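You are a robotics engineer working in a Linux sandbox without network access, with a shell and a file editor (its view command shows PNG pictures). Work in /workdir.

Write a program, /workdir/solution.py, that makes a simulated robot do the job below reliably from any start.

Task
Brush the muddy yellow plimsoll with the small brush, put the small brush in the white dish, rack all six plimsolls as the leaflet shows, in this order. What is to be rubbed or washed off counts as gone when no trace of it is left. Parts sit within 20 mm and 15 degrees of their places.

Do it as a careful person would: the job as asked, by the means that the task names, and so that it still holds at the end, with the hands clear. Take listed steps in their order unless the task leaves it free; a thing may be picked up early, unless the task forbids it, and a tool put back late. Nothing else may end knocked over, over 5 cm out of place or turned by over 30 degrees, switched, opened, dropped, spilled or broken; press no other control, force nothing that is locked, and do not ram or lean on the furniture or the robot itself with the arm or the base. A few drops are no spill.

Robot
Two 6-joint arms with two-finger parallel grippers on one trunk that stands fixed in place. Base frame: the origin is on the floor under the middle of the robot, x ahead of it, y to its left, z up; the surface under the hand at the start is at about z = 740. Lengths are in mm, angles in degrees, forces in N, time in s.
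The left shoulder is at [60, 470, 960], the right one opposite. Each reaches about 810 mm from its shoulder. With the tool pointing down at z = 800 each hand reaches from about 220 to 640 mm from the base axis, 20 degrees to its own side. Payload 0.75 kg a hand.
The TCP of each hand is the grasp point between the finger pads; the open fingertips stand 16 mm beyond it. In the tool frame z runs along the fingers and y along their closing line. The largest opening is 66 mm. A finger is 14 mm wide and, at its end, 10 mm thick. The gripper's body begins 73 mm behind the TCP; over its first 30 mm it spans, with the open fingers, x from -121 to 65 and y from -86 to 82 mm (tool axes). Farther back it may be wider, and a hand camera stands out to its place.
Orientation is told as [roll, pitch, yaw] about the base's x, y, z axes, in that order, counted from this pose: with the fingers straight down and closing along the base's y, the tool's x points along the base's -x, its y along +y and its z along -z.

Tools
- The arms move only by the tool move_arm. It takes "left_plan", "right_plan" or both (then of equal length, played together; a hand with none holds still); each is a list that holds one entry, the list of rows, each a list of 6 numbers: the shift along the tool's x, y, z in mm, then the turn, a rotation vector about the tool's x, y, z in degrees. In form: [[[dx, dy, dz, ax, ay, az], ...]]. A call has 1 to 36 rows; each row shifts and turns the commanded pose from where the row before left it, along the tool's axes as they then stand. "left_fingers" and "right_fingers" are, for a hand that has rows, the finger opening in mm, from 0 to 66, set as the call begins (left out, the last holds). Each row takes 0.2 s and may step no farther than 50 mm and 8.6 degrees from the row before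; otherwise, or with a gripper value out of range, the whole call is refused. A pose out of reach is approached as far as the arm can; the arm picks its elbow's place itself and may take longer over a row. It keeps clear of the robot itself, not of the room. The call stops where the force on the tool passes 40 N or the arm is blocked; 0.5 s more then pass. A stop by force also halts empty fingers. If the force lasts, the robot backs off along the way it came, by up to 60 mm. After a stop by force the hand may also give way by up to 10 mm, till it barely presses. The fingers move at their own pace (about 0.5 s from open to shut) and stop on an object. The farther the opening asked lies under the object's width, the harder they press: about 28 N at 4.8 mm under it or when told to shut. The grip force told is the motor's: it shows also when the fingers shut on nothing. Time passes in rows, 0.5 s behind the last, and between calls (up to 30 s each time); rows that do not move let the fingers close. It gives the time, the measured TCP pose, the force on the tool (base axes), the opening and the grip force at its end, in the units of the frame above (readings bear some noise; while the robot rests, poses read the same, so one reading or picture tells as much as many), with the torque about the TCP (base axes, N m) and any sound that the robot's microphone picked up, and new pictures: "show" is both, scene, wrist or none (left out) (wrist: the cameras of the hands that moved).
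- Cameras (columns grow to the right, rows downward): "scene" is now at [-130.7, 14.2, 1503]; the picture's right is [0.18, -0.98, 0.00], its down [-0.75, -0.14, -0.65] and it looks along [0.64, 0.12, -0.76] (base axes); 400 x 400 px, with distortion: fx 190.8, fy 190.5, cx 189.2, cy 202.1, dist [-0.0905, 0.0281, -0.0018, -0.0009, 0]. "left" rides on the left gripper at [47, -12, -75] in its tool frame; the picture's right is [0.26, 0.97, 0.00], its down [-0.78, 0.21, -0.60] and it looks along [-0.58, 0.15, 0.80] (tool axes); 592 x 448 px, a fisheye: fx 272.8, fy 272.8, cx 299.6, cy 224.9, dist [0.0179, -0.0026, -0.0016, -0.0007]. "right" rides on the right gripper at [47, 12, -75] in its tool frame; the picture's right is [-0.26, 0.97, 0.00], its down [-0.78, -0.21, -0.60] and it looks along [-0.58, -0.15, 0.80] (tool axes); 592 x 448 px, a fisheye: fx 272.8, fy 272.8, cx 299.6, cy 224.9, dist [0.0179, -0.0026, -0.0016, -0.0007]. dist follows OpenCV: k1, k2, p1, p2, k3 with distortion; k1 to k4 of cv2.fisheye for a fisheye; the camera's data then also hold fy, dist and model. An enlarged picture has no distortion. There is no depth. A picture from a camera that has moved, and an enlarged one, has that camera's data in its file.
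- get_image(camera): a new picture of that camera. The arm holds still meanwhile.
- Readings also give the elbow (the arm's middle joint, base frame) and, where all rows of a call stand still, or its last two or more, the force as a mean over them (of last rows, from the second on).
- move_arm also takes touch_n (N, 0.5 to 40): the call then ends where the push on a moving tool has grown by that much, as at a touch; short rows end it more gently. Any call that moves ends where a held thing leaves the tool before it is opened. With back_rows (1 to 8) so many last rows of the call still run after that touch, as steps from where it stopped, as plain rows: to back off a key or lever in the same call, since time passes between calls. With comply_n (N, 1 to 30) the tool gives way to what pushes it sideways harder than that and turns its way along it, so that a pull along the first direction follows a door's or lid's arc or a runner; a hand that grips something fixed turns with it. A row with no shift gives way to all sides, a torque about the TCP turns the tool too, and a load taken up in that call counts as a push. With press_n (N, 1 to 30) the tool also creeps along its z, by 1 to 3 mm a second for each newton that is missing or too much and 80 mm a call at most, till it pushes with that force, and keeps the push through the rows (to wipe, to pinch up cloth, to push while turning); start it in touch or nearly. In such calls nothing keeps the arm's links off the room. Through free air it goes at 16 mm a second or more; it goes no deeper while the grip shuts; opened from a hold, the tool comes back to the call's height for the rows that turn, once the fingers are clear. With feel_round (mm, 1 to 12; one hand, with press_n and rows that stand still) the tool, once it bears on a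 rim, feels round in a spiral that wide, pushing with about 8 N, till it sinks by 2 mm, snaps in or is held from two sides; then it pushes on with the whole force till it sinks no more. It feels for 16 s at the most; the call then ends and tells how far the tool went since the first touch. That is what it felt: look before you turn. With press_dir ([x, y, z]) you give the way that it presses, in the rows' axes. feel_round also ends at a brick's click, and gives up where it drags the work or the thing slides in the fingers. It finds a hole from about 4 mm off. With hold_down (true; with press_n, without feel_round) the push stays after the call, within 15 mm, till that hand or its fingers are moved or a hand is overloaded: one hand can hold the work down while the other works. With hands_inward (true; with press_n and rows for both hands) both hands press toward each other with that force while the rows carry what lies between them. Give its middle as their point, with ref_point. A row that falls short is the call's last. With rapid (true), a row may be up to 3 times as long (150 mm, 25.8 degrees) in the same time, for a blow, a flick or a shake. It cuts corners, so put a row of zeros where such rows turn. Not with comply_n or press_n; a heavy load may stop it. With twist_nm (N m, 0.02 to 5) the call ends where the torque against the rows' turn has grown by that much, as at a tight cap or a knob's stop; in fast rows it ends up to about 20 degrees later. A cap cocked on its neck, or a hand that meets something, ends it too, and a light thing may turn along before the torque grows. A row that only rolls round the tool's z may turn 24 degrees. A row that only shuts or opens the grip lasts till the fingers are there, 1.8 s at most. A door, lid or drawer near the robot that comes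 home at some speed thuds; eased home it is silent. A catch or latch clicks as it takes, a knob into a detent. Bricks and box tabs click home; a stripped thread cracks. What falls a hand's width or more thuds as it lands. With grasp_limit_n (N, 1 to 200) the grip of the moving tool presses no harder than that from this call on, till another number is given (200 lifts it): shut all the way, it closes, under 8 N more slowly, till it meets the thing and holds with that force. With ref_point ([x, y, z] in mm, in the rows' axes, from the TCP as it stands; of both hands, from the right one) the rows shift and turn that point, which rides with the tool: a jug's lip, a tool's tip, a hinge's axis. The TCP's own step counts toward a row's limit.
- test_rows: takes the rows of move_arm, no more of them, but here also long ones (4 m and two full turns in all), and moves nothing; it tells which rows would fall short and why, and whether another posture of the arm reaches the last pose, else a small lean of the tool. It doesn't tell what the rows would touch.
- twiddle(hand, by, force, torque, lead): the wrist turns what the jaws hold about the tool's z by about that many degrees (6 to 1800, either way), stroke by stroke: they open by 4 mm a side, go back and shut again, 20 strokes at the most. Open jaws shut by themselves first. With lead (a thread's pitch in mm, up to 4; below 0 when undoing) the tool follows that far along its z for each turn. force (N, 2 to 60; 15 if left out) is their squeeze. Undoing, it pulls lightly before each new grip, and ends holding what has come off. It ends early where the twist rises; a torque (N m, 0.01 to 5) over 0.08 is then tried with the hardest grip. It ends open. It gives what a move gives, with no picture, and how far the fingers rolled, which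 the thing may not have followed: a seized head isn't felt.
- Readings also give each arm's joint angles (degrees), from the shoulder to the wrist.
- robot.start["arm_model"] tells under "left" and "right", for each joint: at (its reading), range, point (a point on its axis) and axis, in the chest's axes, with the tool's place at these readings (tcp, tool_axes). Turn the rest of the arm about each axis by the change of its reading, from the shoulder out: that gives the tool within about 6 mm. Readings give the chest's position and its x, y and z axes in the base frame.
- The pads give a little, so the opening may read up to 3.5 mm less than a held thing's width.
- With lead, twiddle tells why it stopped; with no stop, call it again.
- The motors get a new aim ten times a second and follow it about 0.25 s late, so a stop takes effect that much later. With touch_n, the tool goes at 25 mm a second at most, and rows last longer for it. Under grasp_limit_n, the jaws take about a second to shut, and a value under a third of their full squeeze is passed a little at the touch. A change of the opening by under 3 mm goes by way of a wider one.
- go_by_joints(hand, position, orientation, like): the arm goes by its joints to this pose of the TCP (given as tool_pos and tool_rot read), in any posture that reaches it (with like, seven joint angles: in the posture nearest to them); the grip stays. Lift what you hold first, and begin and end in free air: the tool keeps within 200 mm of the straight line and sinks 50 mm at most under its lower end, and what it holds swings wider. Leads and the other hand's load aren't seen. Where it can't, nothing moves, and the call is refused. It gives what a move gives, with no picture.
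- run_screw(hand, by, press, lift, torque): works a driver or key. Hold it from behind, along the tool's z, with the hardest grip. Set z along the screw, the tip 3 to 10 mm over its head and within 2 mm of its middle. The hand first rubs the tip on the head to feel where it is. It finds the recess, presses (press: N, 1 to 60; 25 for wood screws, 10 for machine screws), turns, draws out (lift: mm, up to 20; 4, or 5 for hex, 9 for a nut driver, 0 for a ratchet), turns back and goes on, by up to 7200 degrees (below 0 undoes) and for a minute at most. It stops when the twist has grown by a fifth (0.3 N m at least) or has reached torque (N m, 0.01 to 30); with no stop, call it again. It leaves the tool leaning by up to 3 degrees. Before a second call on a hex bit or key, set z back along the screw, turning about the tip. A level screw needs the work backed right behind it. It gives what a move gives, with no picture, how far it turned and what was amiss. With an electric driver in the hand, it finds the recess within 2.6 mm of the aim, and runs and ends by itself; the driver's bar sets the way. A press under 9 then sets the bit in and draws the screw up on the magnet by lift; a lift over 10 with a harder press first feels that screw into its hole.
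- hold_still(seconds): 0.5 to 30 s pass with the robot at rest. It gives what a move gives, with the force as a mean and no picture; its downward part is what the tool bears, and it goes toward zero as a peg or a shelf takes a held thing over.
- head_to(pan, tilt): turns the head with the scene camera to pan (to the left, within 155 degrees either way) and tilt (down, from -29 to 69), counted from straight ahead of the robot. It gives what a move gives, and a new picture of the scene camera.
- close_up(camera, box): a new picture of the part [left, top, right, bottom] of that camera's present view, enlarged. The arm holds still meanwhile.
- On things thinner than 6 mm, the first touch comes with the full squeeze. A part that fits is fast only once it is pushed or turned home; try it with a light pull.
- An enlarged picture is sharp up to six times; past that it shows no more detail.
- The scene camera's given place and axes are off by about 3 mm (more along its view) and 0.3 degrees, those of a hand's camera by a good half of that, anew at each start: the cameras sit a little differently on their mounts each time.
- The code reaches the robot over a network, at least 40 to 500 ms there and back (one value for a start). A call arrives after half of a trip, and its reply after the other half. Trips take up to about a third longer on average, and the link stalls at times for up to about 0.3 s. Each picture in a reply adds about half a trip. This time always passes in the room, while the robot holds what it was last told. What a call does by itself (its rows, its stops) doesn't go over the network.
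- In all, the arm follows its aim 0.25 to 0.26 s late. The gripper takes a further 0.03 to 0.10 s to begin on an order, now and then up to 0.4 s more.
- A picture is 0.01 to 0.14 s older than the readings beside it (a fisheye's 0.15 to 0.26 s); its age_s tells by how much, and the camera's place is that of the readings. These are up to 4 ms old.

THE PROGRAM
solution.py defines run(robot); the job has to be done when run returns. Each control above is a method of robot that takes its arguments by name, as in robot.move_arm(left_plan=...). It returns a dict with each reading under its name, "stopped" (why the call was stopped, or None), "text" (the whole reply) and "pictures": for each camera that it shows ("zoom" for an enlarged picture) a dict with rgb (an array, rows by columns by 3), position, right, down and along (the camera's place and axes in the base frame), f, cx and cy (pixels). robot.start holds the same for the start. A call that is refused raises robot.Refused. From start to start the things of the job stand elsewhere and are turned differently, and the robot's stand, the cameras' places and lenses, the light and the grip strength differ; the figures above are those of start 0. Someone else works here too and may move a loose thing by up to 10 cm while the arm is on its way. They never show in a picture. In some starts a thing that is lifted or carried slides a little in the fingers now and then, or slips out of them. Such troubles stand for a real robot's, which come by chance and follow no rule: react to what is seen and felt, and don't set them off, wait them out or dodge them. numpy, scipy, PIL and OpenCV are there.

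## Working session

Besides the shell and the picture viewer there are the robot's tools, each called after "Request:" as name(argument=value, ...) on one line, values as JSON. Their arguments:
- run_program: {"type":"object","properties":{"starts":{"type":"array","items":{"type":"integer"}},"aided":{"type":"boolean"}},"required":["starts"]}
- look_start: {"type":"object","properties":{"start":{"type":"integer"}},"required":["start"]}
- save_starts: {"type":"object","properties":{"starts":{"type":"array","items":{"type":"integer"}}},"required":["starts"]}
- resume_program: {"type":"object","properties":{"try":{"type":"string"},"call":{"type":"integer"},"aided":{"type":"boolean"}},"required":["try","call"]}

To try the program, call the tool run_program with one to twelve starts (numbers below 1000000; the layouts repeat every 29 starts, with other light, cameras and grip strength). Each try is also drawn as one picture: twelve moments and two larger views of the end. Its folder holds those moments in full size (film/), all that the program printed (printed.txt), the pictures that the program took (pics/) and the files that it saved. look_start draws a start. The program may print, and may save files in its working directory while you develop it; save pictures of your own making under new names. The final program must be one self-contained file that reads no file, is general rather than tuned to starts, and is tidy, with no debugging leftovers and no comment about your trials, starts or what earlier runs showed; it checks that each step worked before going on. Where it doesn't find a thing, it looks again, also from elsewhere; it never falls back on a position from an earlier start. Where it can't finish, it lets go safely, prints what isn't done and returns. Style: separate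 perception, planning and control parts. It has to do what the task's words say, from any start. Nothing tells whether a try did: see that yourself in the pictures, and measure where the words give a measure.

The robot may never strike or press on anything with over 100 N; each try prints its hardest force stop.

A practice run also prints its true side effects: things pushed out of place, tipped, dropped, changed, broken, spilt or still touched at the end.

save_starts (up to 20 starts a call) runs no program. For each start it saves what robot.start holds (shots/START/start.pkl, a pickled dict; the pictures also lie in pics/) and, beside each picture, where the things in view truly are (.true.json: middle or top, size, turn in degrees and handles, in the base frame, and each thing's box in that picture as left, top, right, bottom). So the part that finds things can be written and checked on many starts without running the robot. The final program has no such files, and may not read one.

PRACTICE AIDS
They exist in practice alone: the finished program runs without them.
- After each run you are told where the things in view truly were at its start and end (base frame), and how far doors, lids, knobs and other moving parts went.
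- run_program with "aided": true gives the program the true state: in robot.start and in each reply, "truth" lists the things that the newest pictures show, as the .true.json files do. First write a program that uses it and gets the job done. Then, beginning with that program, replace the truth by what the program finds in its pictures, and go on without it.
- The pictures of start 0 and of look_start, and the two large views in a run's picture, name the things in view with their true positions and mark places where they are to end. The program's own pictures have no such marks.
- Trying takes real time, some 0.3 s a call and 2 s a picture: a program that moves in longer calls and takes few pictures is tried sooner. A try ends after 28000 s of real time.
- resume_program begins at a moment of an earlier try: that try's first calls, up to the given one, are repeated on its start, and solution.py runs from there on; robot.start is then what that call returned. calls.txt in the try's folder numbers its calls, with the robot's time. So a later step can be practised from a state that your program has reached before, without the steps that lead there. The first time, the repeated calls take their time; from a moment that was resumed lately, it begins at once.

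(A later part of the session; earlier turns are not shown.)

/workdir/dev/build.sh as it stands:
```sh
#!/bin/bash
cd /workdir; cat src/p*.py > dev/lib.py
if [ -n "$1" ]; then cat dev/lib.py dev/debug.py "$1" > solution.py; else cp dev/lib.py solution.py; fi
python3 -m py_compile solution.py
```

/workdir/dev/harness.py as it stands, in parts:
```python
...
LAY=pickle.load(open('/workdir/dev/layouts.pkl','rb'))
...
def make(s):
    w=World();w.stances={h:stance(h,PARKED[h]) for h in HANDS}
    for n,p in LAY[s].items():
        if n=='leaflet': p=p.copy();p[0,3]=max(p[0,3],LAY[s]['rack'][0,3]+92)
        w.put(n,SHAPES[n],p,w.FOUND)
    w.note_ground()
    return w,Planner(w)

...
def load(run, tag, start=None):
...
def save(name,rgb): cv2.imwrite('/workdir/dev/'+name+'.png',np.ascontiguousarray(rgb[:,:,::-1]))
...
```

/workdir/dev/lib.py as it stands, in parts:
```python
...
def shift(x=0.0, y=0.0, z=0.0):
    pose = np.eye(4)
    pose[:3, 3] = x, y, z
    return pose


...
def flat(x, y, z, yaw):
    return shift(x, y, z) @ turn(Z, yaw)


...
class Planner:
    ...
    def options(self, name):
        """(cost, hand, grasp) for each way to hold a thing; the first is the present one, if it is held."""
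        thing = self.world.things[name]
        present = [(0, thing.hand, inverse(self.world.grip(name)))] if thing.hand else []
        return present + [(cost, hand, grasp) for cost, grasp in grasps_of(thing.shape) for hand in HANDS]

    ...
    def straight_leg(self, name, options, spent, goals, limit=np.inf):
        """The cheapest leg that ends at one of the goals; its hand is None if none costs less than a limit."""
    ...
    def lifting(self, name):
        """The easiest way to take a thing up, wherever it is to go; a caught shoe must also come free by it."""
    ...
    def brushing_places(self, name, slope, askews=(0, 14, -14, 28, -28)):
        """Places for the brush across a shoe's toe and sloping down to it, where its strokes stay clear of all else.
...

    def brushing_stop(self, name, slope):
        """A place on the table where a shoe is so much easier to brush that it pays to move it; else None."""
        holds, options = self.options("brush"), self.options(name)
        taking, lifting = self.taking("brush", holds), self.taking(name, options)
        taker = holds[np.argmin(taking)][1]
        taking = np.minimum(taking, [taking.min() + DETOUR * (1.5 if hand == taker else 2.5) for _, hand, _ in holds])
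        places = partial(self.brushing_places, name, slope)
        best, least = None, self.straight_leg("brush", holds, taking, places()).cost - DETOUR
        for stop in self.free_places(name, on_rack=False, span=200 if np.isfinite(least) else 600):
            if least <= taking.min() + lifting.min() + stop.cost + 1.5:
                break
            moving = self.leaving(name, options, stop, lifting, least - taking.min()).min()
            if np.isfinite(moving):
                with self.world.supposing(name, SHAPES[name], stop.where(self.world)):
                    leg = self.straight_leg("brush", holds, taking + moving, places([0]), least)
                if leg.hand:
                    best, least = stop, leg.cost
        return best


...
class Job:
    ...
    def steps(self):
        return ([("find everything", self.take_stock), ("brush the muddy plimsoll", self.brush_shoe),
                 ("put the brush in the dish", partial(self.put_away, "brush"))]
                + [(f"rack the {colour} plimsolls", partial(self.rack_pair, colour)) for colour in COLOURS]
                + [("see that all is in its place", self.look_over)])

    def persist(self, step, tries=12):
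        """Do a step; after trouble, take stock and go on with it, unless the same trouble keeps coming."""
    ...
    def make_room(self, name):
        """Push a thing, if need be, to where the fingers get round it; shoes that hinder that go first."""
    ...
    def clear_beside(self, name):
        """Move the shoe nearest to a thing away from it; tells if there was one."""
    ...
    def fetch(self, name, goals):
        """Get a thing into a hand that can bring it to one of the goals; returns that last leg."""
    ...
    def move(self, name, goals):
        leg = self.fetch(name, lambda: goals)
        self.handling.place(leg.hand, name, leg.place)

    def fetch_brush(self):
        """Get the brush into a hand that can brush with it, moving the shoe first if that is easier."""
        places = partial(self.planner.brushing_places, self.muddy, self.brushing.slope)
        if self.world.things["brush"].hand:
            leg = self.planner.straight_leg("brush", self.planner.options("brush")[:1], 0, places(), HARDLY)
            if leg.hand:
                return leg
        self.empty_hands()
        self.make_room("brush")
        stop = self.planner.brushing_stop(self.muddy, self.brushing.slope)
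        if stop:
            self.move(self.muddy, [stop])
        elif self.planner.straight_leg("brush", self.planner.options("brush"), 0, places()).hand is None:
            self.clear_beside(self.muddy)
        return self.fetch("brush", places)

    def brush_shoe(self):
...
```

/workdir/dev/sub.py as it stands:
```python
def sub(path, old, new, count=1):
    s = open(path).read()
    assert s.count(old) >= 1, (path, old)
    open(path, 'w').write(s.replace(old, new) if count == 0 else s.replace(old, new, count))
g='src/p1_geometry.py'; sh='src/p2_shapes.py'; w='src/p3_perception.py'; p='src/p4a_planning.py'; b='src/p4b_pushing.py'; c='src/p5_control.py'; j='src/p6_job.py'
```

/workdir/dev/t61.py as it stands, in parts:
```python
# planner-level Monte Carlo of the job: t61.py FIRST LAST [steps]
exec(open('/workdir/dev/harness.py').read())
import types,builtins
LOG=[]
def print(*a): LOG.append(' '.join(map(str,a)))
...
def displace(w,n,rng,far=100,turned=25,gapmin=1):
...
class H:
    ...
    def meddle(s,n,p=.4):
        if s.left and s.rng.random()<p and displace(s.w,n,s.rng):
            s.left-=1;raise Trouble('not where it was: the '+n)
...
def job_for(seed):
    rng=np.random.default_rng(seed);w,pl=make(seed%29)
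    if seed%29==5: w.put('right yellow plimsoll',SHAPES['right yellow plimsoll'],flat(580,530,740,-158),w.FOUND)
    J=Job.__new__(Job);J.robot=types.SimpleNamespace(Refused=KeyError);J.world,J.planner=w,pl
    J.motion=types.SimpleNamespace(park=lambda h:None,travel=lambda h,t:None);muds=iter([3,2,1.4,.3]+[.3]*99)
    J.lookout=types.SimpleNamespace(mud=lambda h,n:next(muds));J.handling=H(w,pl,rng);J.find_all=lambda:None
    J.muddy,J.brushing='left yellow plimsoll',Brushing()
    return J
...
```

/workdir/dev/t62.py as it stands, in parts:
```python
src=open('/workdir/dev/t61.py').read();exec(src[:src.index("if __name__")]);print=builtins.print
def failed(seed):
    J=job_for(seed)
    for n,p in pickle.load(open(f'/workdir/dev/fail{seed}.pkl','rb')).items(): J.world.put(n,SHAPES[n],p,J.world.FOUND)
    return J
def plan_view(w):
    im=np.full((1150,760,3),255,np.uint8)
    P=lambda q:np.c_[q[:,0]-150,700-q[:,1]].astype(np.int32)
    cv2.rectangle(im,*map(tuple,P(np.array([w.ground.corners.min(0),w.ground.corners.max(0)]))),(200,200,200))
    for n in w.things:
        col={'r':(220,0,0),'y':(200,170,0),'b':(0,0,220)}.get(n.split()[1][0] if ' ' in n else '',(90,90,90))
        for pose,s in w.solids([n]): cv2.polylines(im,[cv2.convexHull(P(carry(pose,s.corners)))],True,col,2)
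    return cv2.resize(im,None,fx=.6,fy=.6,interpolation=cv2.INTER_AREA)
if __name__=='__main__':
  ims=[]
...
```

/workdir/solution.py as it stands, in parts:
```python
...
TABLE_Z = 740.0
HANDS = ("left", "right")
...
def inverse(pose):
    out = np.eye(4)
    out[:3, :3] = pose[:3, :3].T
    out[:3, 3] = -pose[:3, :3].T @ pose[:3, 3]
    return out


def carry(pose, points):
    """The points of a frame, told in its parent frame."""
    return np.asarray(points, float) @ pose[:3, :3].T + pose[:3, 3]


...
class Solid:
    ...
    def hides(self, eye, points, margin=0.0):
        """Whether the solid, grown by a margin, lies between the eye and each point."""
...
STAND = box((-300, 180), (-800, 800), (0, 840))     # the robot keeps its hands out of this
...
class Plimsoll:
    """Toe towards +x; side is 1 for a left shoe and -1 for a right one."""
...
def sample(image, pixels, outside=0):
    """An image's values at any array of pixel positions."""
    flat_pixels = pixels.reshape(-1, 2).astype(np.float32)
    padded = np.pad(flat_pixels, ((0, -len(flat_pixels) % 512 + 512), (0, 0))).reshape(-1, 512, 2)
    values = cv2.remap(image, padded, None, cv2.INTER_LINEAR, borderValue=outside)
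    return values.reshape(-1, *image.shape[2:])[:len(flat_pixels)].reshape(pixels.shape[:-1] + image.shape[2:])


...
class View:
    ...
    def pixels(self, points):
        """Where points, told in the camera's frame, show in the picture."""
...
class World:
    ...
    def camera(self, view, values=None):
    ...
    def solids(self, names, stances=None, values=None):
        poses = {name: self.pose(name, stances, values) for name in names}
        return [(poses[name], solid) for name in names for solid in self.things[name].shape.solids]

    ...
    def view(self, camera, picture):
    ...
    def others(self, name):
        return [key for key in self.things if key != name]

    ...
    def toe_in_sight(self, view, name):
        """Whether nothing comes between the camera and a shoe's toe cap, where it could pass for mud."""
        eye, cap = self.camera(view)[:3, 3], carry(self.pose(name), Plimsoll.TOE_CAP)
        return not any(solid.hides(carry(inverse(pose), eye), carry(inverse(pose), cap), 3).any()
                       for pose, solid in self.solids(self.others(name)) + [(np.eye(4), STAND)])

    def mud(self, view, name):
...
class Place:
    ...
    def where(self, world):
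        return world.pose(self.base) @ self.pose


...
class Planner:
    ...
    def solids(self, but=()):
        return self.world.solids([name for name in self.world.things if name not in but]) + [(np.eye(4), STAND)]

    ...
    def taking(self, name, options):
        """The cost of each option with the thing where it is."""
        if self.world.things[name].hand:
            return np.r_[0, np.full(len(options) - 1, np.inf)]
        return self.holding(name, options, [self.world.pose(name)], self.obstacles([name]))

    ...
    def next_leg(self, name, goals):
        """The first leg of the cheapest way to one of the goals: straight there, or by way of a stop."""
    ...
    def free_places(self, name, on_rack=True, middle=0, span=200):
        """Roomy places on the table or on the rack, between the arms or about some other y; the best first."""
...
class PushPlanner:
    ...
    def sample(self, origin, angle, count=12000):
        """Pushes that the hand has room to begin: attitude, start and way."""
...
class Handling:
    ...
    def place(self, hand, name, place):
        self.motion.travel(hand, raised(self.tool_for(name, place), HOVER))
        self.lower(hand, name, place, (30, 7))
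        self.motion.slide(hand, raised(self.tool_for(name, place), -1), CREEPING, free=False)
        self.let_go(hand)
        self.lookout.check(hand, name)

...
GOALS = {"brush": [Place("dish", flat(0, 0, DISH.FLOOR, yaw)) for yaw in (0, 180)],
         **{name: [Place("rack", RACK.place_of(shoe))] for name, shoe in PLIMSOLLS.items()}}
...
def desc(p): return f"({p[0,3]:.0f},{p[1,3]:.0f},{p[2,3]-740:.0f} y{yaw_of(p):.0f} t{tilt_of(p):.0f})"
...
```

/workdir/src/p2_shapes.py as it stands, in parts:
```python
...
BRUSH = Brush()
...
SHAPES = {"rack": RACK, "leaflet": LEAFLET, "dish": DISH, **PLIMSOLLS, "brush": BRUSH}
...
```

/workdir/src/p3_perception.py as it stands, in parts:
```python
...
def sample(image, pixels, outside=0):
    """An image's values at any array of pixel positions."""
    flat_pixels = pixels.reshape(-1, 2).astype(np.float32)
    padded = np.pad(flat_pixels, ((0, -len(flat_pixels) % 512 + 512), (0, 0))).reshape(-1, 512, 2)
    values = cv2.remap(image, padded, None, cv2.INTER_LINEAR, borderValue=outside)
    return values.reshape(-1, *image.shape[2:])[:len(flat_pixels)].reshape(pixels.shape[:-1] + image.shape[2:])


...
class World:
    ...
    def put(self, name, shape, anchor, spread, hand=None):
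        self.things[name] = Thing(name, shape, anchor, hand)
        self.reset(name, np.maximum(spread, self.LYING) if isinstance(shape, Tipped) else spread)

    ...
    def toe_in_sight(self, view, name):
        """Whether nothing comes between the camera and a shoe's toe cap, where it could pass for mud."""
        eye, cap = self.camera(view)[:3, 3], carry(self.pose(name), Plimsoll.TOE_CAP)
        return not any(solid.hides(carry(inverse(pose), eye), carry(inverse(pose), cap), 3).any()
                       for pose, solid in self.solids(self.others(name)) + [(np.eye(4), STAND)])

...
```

View /workdir/dev/m2.png

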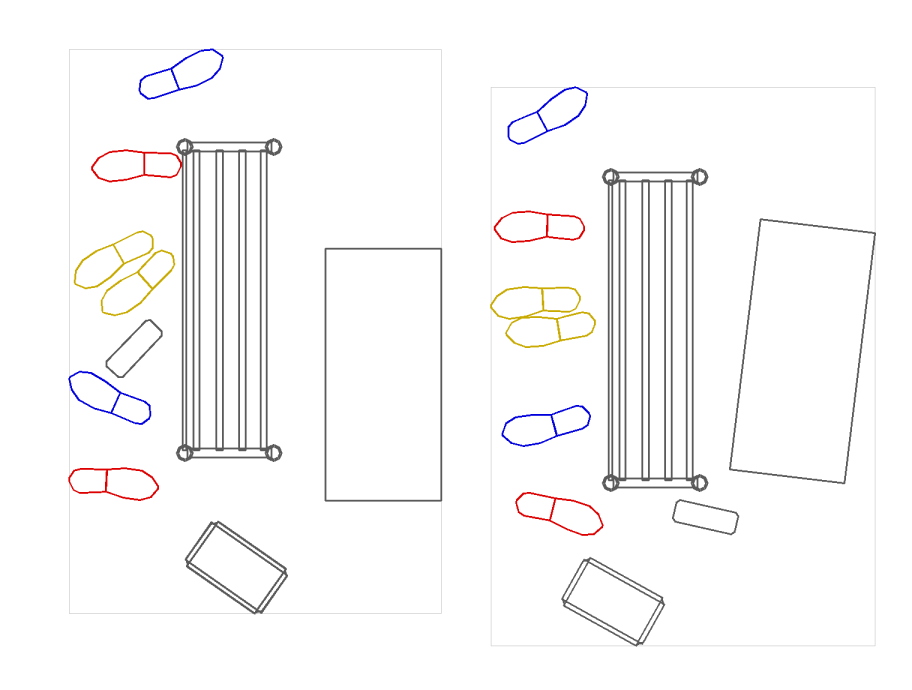

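```bash
cd /workdir && python3 - <<'E'
exec(open('dev/sub.py').read())
sub(j,'''        self.make_room("brush")
        stop = self.planner.brushing_stop(self.muddy, self.brushing.slope)
        if stop:
            self.move(self.muddy, [stop])
        elif self.planner.straight_leg("brush", self.planner.options("brush"), 0, places()).hand is None:
            self.clear_beside(self.muddy)
        return self.fetch("brush", places)
''','''        self.make_room("brush")
        self.lay_out_shoe()
        return self.fetch("brush", places)
''')
sub(j,'''    def fetch_brush(self):
        """Get the brush into a hand that can brush with it, moving the shoe first if that is easier."""
''','''    def lay_out_shoe(self):
        """Move the muddy shoe to where it is easier to brush, or, if it is hemmed in, its neighbour."""
        name, slope = self.muddy, self.brushing.slope
        if not self.planner.brushable(name, slope):
            self.make_room(name)
        stop = self.planner.brushing_stop(name, slope)
        if stop:
            self.move(name, [stop])
        elif not self.planner.brushable(name, slope):
            self.clear_beside(name)

    def fetch_brush(self):
        """Get the brush into a hand that can brush with it."""
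''')
sub(p,'''    def brushing_stop(self, name, slope):
''','''    def brushable(self, name, slope):
        """Whether any hold on the brush gets it to a shoe's toe, where that is now."""
        return self.straight_leg("brush", self.options("brush"), 0, self.brushing_places(name, slope)).hand is not None

    def brushing_stop(self, name, slope):
''')
sub('dev/t61.py',"    J=Job.__new__(Job)","""    for k in range(200):
        if pl.lifting('brush').cost<4: break
        w.put('brush',BRUSH,LAY[seed%29]['brush'],w.FOUND);displace(w,'brush',rng,60+k)
    LOG.clear()
    J=Job.__new__(Job)""")
sub('dev/t61.py',"if s.left and s.rng.random()<p and","if s.left and s.rng.random()<p*(.2 if n=='brush' else 1) and")
E
./dev/build.sh dev/e0.py
cat > dev/t63.py <<'E'
src=open('/workdir/dev/t62.py').read();exec(src[:src.rindex("if __name__")])
for seed in map(int,sys.argv[1:]):
    J=failed(seed);J.handling.left=0;t0=time.time();print(seed,all(J.persist(step) for _,step in J.steps()[:int(__import__('os').environ.get('N',3))]),round(time.time()-t0))
E
(OMP_NUM_THREADS=1 python3 dev/t63.py 219 > /tmp/a.txt 2>&1 &  OMP_NUM_THREADS=1 python3 dev/t63.py 222 > /tmp/b.txt 2>&1; wait); cat /tmp/a.txt /tmp/b.txt; nproc
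```

```text
MOVED brush (540,-53,0,26)
MOVED brush (563,-35,0,26)
MOVED brush (530,-105,0,-14)
MOVED brush (603,-111,0,-12)
MOVED brush (537,-95,0,31)
MOVED brush (590,-118,0,17)
push lyp (373,203,0,-151)
pick left brush
scrub left
MOVED lyp (375,210,0,-156)
place brush (375,109,0,-67)
pick left lyp
place lyp (299,526,0,91)
pick left brush
scrub left
MOVED lyp (296,531,0,95)
scrub left
MOVED lyp (292,536,0,90)
scrub left
MOVED lyp (299,535,0,95)
place brush (347,151,0,-112)
pick right brush
place brush (542,-247,4,149)
219 True 91
MOVED brush (574,-199,0,-2)
push lyp (277,128,0,166)
pick left lyp
place lyp (323,100,0,-136)
pick right brush
place brush (474,-199,0,179)
pick right brush
scrub right
MOVED lyp (325,95,0,-139)
scrub right
MOVED lyp (324,88,0,-136)
scrub right
MOVED lyp (327,83,0,-138)
place brush (477,-188,0,-23)
pick right lyp
place lyp (574,-274,0,-112)
pick right brush
scrub right
MOVED lyp (578,-276,0,-110)
place brush (414,-302,4,-29)
222 True 100
2
```

```bash
cd /workdir && (OMP_NUM_THREADS=1 timeout 1500 python3 dev/t61.py 1000 1200 > /tmp/a.txt 2>&1 &  OMP_NUM_THREADS=1 timeout 1500 python3 dev/t61.py 2015 2400 > /tmp/b.txt 2>&1; wait); cat /tmp/a.txt /tmp/b.txt
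```

```text
Still running in the background as job /tmp/bash_jobs.1000/b61ffcf19680 (pid 11166).
```

```bash
cat /tmp/a.txt /tmp/b.txt | cut -c1-220
```

```text
1000 ok 17s picks 9 pushes 0 []
1001 ok 92s picks 11 pushes 1 []
1002 ok 34s picks 11 pushes 0 []
1003 ok 11s picks 9 pushes 0 []
1004 ok 24s picks 12 pushes 0 []
1005 ok 92s picks 10 pushes 1 []
1006 ok 77s picks 11 pushes 1 []
1007 ok 88s picks 11 pushes 1 []
1008 ok 31s picks 11 pushes 0 []
1009 ok 34s picks 10 pushes 0 []
1010 ok 8s picks 7 pushes 0 []
2015 ok 9s picks 8 pushes 0 []
2016 ok 29s picks 11 pushes 0 []
2017 ok 20s picks 10 pushes 0 []
2018 ok 157s picks 13 pushes 3 []
2019 ok 87s picks 11 pushes 0 []
2020 ok 236s picks 14 pushes 2 []
2021 ok 49s picks 15 pushes 0 []
```

```bash
cat /tmp/a.txt /tmp/b.txt | cut -c1-220 | grep -v '^    \(pick\|scrub\)'
```

```text
1000 ok 17s picks 9 pushes 0 []
1001 ok 92s picks 11 pushes 1 []
1002 ok 34s picks 11 pushes 0 []
1003 ok 11s picks 9 pushes 0 []
1004 ok 24s picks 12 pushes 0 []
1005 ok 92s picks 10 pushes 1 []
1006 ok 77s picks 11 pushes 1 []
1007 ok 88s picks 11 pushes 1 []
1008 ok 31s picks 11 pushes 0 []
1009 ok 34s picks 10 pushes 0 []
1010 ok 8s picks 7 pushes 0 []
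1011 ok 174s picks 12 pushes 3 []
1012 ok 39s picks 12 pushes 0 []
1013 ok 76s picks 13 pushes 0 []
1014 ok 17s picks 9 pushes 0 []
1015 ok 86s picks 10 pushes 1 []
1016 ok 82s picks 11 pushes 1 []
1017 ok 23s picks 10 pushes 0 []
1018 ok 282s picks 15 pushes 3 []
1019 ok 24s picks 9 pushes 0 []
1020 ok 15s picks 10 pushes 0 []
1021 ok 46s picks 10 pushes 0 []
1022 ok 28s picks 10 pushes 0 []
1023 ok 20s picks 10 pushes 0 []
1024 ok 68s picks 9 pushes 1 []
2015 ok 9s picks 8 pushes 0 []
2016 ok 29s picks 11 pushes 0 []
2017 ok 20s picks 10 pushes 0 []
2018 ok 157s picks 13 pushes 3 []
2019 ok 87s picks 11 pushes 0 []
2020 ok 236s picks 14 pushes 2 []
2021 ok 49s picks 15 pushes 0 []
2022 ok 63s picks 15 pushes 0 []
2023 ok 40s picks 12 pushes 0 []
2024 ok 70s picks 13 pushes 0 []
2025 ok 11s picks 8 pushes 0 []
2026 ok 103s picks 11 pushes 1 []
2027 ok 34s picks 11 pushes 0 []
2028 ok 70s picks 10 pushes 1 []
2029 ok 91s picks 10 pushes 1 []
2030 ok 16s picks 10 pushes 0 []
2031 ok 22s picks 10 pushes 0 []
2032 ok 15s picks 11 pushes 0 []
2033 ok 123s picks 11 pushes 1 []
2034 ok 85s picks 11 pushes 0 []
2035 ok 19s picks 10 pushes 0 []
2036 ok 96s picks 11 pushes 1 []
```

```bash
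cd /workdir && python3 - <<'E'
import glob,re
A,B,C=[],[],[]
for f in sorted(glob.glob('runs/0[2-4]*/log.txt')):
    L=re.findall(r'^MUD ([\d.]+) (\w+) (\w+)',open(f).read(),re.M)
    if len(L)>=3 and L[0][2]=='scene' and L[1][2]=='scene' and L[0][1]=='lyp' and L[1][1]=='ryp':
        A.append(float(L[0][0]));B.append(float(L[1][0]))
        h=[l for l in L[2:] if l[1]=='lyp'][:1]
        if h and h[0][2]!='scene': C.append(float(h[0][0]))
print(len(A),'muddy head',sorted(A)[:12],'clean head',sorted(B)[-12:],'muddy hand',sorted(C)[:12])
E
cat > dev/t64.py <<'E'
exec(open('/workdir/dev/harness.py').read())
import types
v=types.SimpleNamespace()
for s in range(29):
    w,pl=make(s);out=[]
    for eye in ((-130,14,1503),(-60,14,1300),(-200,0,1650)):
        w.camera=lambda view:shift(*eye)
        out.append([int(w.toe_in_sight(v,n)) for n in ('left yellow plimsoll','right yellow plimsoll')])
    print(s,out,end='; ')
w,pl=make(5);n='right yellow plimsoll';w.put(n,SHAPES[n],flat(582,523,740,-156),w.FOUND)
eye=json.load(open('/workdir/runs/049_start179/pics/242_zoom.json'))['position'];w.camera=lambda view:shift(*eye);print('\n',eye,w.toe_in_sight(v,n),w.toe_in_sight(v,'left yellow plimsoll'))
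E
OMP_NUM_THREADS=1 python3 dev/t64.py
```

```text
39 muddy head [2.64, 2.76, 2.78, 2.82, 2.84, 2.85, 2.86, 2.87, 2.87, 2.87, 2.89, 2.89] clean head [0.14, 0.14, 0.15, 0.17, 0.17, 0.17, 0.18, 0.2, 0.27, 0.33, 0.58, 2.13] muddy hand [2.72, 2.74, 2.77, 2.81, 2.81, 2.82, 2.85, 2.87, 2.89, 2.91, 2.93, 2.93]
0 [[1, 1], [1, 1], [1, 1]]; 1 [[1, 1], [1, 1], [1, 1]]; 2 [[1, 1], [1, 1], [1, 1]]; 3 [[1, 0], [1, 0], [1, 0]]; 4 [[1, 1], [1, 1], [1, 1]]; 5 [[1, 1], [1, 1], [1, 1]]; 6 [[1, 1], [1, 1], [1, 1]]; 7 [[1, 1], [1, 1], [1, 1]]; 8 [[1, 1], [1, 1], [1, 1]]; 9 [[1, 1], [1, 1], [1, 1]]; 10 [[1, 1], [1, 1], [1, 1]]; 11 [[1, 1], [1, 1], [1, 1]]; 12 [[1, 1], [1, 1], [1, 1]]; 13 [[1, 1], [1, 1], [1, 1]]; 14 [[1, 1], [1, 1], [1, 1]]; 15 [[1, 1], [1, 1], [1, 1]]; 16 [[1, 1], [1, 1], [1, 1]]; 17 [[1, 1], [1, 1], [1, 1]]; 18 [[1, 1], [1, 1], [1, 1]]; 19 [[1, 0], [1, 0], [1, 0]]; 20 [[1, 1], [1, 1], [1, 1]]; 21 [[1, 1], [1, 1], [1, 1]]; 22 [[1, 1], [1, 1], [1, 1]]; 23 [[1, 1], [1, 1], [1, 1]]; 24 [[1, 1], [1, 1], [1, 1]]; 25 [[1, 0], [1, 0], [1, 0]]; 26 [[1, 1], [1, 1], [1, 1]]; 27 [[1, 1], [1, 1], [1, 1]]; 28 [[1, 1], [1, 1], [1, 1]]; 
 [-134.1, 19.1, 1499.9] False True
```

```bash
cd /workdir && python3 - <<'E'
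exec(open('dev/sub.py').read())
sub(w,'''        eye, cap = self.camera(view)[:3, 3], carry(self.pose(name), Plimsoll.TOE_CAP)
        return not any(solid.hides(carry(inverse(pose), eye), carry(inverse(pose), cap), 3).any()
                       for pose, solid in self.solids(self.others(name)) + [(np.eye(4), STAND)])
''','''        camera, cap = self.camera(view), carry(self.pose(name), Plimsoll.TOE_CAP)
        if sample(view.covered, view.pixels(carry(inverse(camera), cap)), 1).any():
            return False
        return not any(solid.hides(carry(inverse(pose), camera[:3, 3]), carry(inverse(pose), cap), 3).any()
                       for pose, solid in self.solids(self.others(name)) + [(np.eye(4), STAND)])
''')
E
./dev/build.sh; awk 'length>120' solution.py; cp solution.py bak/solution_050.py; diff bak/solution_048.py solution.py
```

```text
274c274,275
<     CANVAS_END, TOE_MIDDLE, TOE_TIP = 11, np.array([52.0, 0, 28]), np.array([67.0, 0, 22])
---
>     CANVAS_END, TOE_MIDDLE = 11, np.array([52.0, 0, 28])
>     TOE_CAP = np.array([(67, 0, 22), (63, 9, 22), (63, -9, 22), (58, 14, 22), (58, 0, 25), (58, -14, 22)], float)
1088a1090,1097
>     def toe_in_sight(self, view, name):
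>         """Whether nothing comes between the camera and a shoe's toe cap, where it could pass for mud."""
>         camera, cap = self.camera(view), carry(self.pose(name), Plimsoll.TOE_CAP)
>         if sample(view.covered, view.pixels(carry(inverse(camera), cap)), 1).any():
>             return False
>         return not any(solid.hides(carry(inverse(pose), camera[:3, 3]), carry(inverse(pose), cap), 3).any()
>                        for pose, solid in self.solids(self.others(name)) + [(np.eye(4), STAND)])
> 
1553a1563,1566
>     def brushable(self, name, slope):
>         """Whether any hold on the brush gets it to a shoe's toe, where that is now."""
>         return self.straight_leg("brush", self.options("brush"), 0, self.brushing_places(name, slope)).hand is not None
> 
1562c1575
<         for stop in self.free_places(name, on_rack=False):
---
>         for stop in self.free_places(name, on_rack=False, span=200 if np.isfinite(least) else 600):
2230,2231c2243
<         tip = carry(self.world.pose(name), [Plimsoll.TOE_TIP])
<         return UNSURE if STAND.hides(self.world.camera(view)[:3, 3], tip, 3)[0] else self.world.mud(view, name)
---
>         return self.world.mud(view, name) if self.world.toe_in_sight(view, name) else UNSURE
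2504,2508c2516,2517
<             clearing = None if push and push.prospect < 50 else self.planner.clearing_leg(name)
<             if clearing:
<                 pusher, (shoe, leg) = None, clearing
<                 self.take(shoe, leg)
<                 self.handling.place(leg.hand, shoe, leg.place)
---
>             if not (push and push.prospect < 50) and self.clear_beside(name):
>                 pusher = None
2518a2528,2536
>     def clear_beside(self, name):
>         """Move the shoe nearest to a thing away from it; tells if there was one."""
>         clearing = self.planner.clearing_leg(name)
>         if clearing:
>             shoe, leg = clearing
>             self.take(shoe, leg)
>             self.handling.place(leg.hand, shoe, leg.place)
>         return bool(clearing)
> 
2555a2574,2584
>     def lay_out_shoe(self):
>         """Move the muddy shoe to where it is easier to brush, or, if it is hemmed in, its neighbour."""
>         name, slope = self.muddy, self.brushing.slope
>         if not self.planner.brushable(name, slope):
>             self.make_room(name)
>         stop = self.planner.brushing_stop(name, slope)
>         if stop:
>             self.move(name, [stop])
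>         elif not self.planner.brushable(name, slope):
>             self.clear_beside(name)
> 
2557c2586
<         """Get the brush into a hand that can brush with it, moving the shoe first if that is easier."""
---
>         """Get the brush into a hand that can brush with it."""
2565,2567c2594
<         stop = self.planner.brushing_stop(self.muddy, self.brushing.slope)
<         if stop:
<             self.move(self.muddy, [stop])
---
>         self.lay_out_shoe()
```

Request:
run_program(starts=[178,179])

```text
start 178: the program ran to its end; ended at 685 s after 262 calls; force stops 0; side effects: none; picture: runs/050_start178/film.png
truly, at the start (base frame, mm): small brush middle [484.0, -105.0, 756.0], turned -25.0 degrees; muddy yellow plimsoll middle [345.0, 183.0, 763.0], turned 177.0 degrees; dish top [570.0, -251.0, 744.0], turned -109.0 degrees; left red plimsoll middle [334.0, -66.0, 763.0], turned 0.0 degrees; right red plimsoll middle [364.0, 389.0, 763.0], turned 162.0 degrees; right yellow plimsoll middle [338.0, 263.0, 763.0], turned -178.0 degrees; left blue plimsoll middle [327.0, 63.0, 763.0], turned 172.0 degrees; right blue plimsoll middle [391.0, 551.0, 763.0], turned -37.0 degrees; white dish middle [570.0, -251.0, 748.0], turned -109.0 degrees
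truly, at the end (base frame, mm): small brush middle [570.0, -248.0, 760.0], turned 160.0 degrees; muddy yellow plimsoll middle [534.0, 236.0, 825.0], turned 0.0 degrees; dish top [570.0, -251.0, 744.0], turned -109.0 degrees; left red plimsoll middle [533.0, 401.0, 825.0], turned 0.0 degrees; right red plimsoll middle [535.0, 327.0, 825.0], turned 0.0 degrees; right yellow plimsoll middle [533.0, 162.0, 825.0], turned 0.0 degrees; left blue plimsoll middle [533.0, 69.0, 825.0], turned 0.0 degrees; right blue plimsoll middle [532.0, -3.0, 825.0], turned 0.0 degrees
trouble: not where it was: the brush
The job is done.

start 179: the program ran to its end; ended at 1125 s after 374 calls; force stops 0; side effects: none; picture: runs/050_start179/film.png
truly, at the start (base frame, mm): small brush middle [487.0, -112.0, 756.0], turned -8.0 degrees; muddy yellow plimsoll middle [376.0, 149.0, 763.0], turned 178.0 degrees; dish top [574.0, -268.0, 744.0], turned -69.0 degrees; left red plimsoll middle [336.0, -80.0, 763.0], turned 13.0 degrees; right red plimsoll middle [367.0, 401.0, 763.0], turned -176.0 degrees; right yellow plimsoll middle [493.0, 248.0, 763.0], turned 173.0 degrees; left blue plimsoll middle [368.0, 40.0, 763.0], turned 167.0 degrees; right blue plimsoll middle [401.0, 539.0, 763.0], turned 22.0 degrees; white dish middle [574.0, -268.0, 748.0], turned -69.0 degrees
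truly, at the end (base frame, mm): small brush middle [304.0, 252.0, 756.0], turned 91.0 degrees; muddy yellow plimsoll middle [379.0, 146.0, 763.0], turned -180.0 degrees; dish top [574.0, -268.0, 744.0], turned -69.0 degrees; left red plimsoll middle [336.0, -80.0, 763.0], turned 13.0 degrees; right red plimsoll middle [302.0, 401.0, 763.0], turned 90.0 degrees; right yellow plimsoll middle [375.0, 338.0, 763.0], turned 90.0 degrees; left blue plimsoll middle [368.0, 40.0, 763.0], turned 167.0 degrees; right blue plimsoll middle [401.0, 539.0, 763.0], turned 22.0 degrees
trouble: the right yellow plimsoll can't be made out in the left hand
trouble: the right arm stopped: stopped in row 11 (right hand): the held thing left the tool; the commanded pose is now the measured one
the brush has slipped out of the right hand
trouble: the right arm stopped: stopped in row 9 (right hand): the held thing left the tool; the commanded pose is now the measured one
the brush has slipped out of the right hand
trouble: no way was found to move the brush
trouble: no way was found to move the brush
trouble: no way was found to move the brush
trouble: no way was found to move the brush
Not done: put the brush in the dish; rack the red plimsolls; rack the yellow plimsolls; rack the blue plimsolls; see that all is in its place
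```

```bash
cd /workdir && cmp solution.py bak/solution_050.py; cat > dev/t65.py <<'E'
src=open('/workdir/dev/t62.py').read();exec(src[:src.rindex("if __name__")])
def st179():
    J=job_for(5);w=J.world
    for n,(x,y,yaw) in {'brush':(304,252,91),'left yellow plimsoll':(379,146,180),'right red plimsoll':(302,401,90),'right yellow plimsoll':(375,338,90)}.items():
        w.put(n,SHAPES[n],flat(x,y,TABLE_Z,yaw),w.FOUND)
    return J
if __name__=='__main__':
    J=st179();w,pl=J.world,J.planner;save('m2',plan_view(w))
    o=pl.options('brush');t=pl.taking('brush',o)
    for h in HANDS: print(h,'taking',min(c for c,x in zip(t,o) if x[1]==h))
    print('easiest',pl.straight_leg('brush',o,0,GOALS['brush']).cost)
    S=pl.free_places('brush');print(len(S))
    t0=time.time();l=pl.next_leg('brush',GOALS['brush']);print(l.hand,l.cost,l.final,l.place and desc(l.place.where(w)),time.time()-t0)
E
OMP_NUM_THREADS=1 python3 dev/t65.py | grep -v MOVED; tail -70 runs/050_start179/calls.txt | tr '\n' ';'
```

```text
left taking 0.07492580857601497
right taking inf
easiest 0.0
502
left 7.3722857146728655 False (325,-175,0,-68) 32.80042052268982
305 886.1 s move_arm;306 886.9 s move_arm;307 889.5 s move_arm;308 891.0 s move_arm;309 893.7 s move_arm;310 894.4 s move_arm;311 897.3 s move_arm;312 900.0 s move_arm;313 900.7 s move_arm;314 901.5 s close_up;315 904.2 s move_arm;316 904.9 s move_arm;317 907.8 s move_arm;318 909.9 s move_arm;319 916.1 s move_arm;320 918.3 s move_arm;321 921.2 s move_arm;322 921.9 s move_arm;323 922.8 s close_up;324 925.5 s move_arm;325 926.3 s move_arm;326 929.1 s move_arm;327 931.3 s move_arm;328 937.5 s move_arm;329 939.7 s move_arm;330 942.3 s move_arm;331 943.0 s move_arm;332 943.8 s close_up;333 946.4 s move_arm;334 947.2 s move_arm;335 950.0 s move_arm;336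 952.1 s move_arm;337 958.3 s move_arm;338 960.5 s move_arm;339 963.1 s move_arm;340 963.9 s move_arm;341 965.3 s close_up;342 997.9 s move_arm;343 1001.2 s move_arm;344 1001.2 s close_up;345 1001.9 s close_up;346 1002.5 s close_up;347 1003.2 s close_up;348 1003.9 s close_up;349 1004.8 s close_up;350 1005.6 s close_up;351 1035.7 s close_up;352 1036.3 s close_up;353 1037.0 s close_up;354 1037.8 s close_up;355 1038.5 s close_up;356 1039.3 s close_up;357 1040.0 s close_up;358 1070.0 s close_up;359 1070.7 s close_up;360 1071.4 s close_up;361 1072.1 s close_up;362 1072.7 s close_up;363 1073.5 s close_up;364 1074.3 s close_up;365 1106.6 s move_arm;366 1107.4 s move_arm;367 1110.1 s move_arm;368 1110.9 s move_arm;369 1113.3 s move_arm;370 1115.1 s move_arm;371 1116.7 s move_arm;372 1119.2 s move_arm;373 1120.0 s move_arm;374 1125.0 s move_arm;
```

View /workdir/runs/050_start179/film.png

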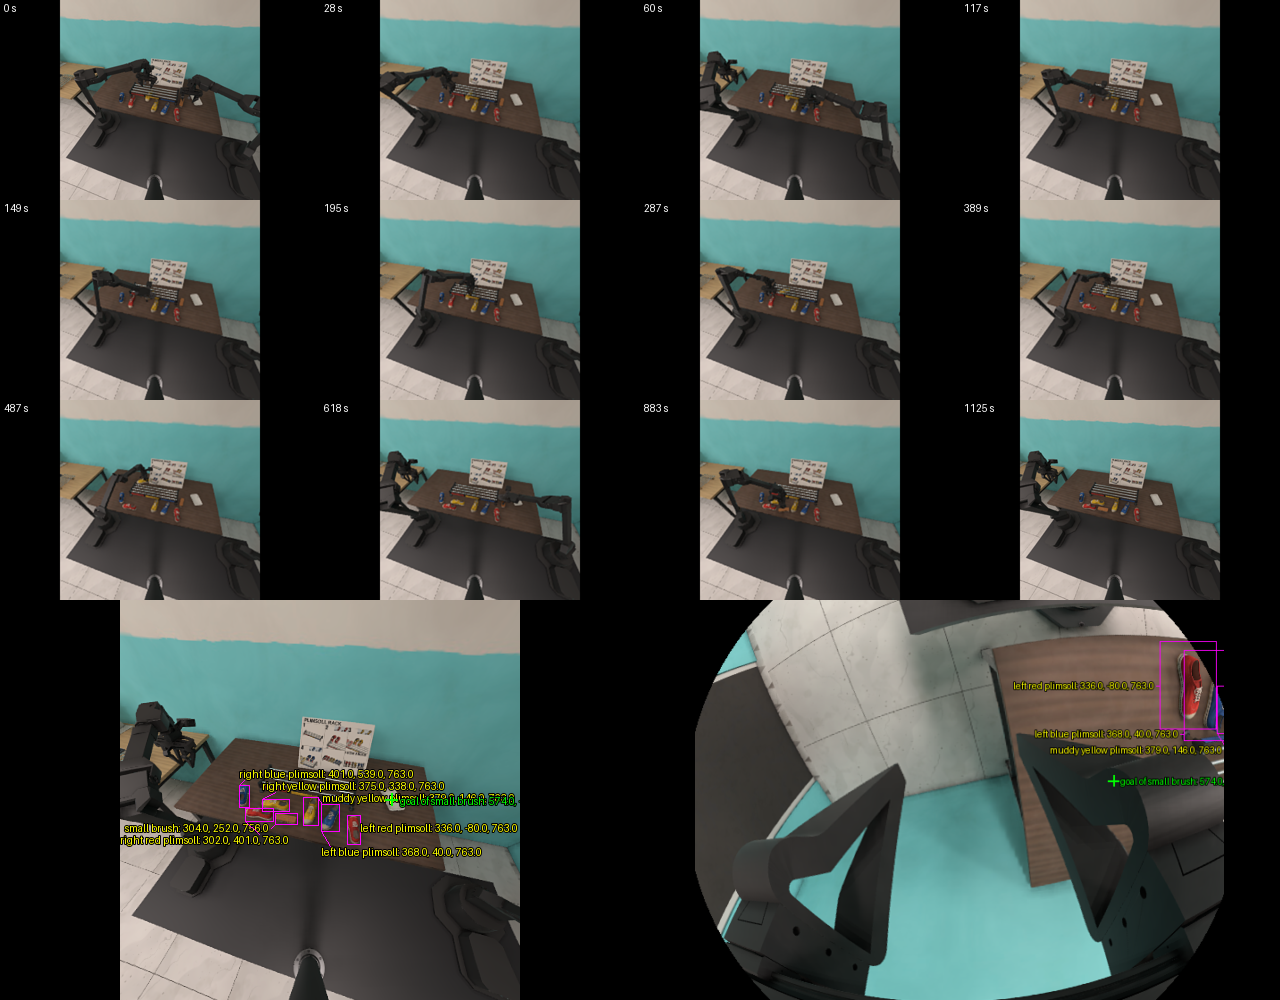

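```bash
cd /workdir; ls; wc -l src/*.py; cat dev/t65.py
```

```text
__pycache__
bak
dev
pics
runs
shots
solution.py
src
start0
   223 src/p1_geometry.py
   295 src/p2_shapes.py
   590 src/p3_perception.py
   500 src/p4a_planning.py
   356 src/p4b_pushing.py
   463 src/p5_control.py
   236 src/p6_job.py
  2663 total
src=open('/workdir/dev/t62.py').read();exec(src[:src.rindex("if __name__")])
def st179():
    J=job_for(5);w=J.world
    for n,(x,y,yaw) in {'brush':(304,252,91),'left yellow plimsoll':(379,146,180),'right red plimsoll':(302,401,90),'right yellow plimsoll':(375,338,90)}.items():
        w.put(n,SHAPES[n],flat(x,y,TABLE_Z,yaw),w.FOUND)
    return J
if __name__=='__main__':
    J=st179();w,pl=J.world,J.planner;save('m2',plan_view(w))
    o=pl.options('brush');t=pl.taking('brush',o)
    for h in HANDS: print(h,'taking',min(c for c,x in zip(t,o) if x[1]==h))
    print('easiest',pl.straight_leg('brush',o,0,GOALS['brush']).cost)
    S=pl.free_places('brush');print(len(S))
    t0=time.time();l=pl.next_leg('brush',GOALS['brush']);print(l.hand,l.cost,l.final,l.place and desc(l.place.where(w)),time.time()-t0)
```

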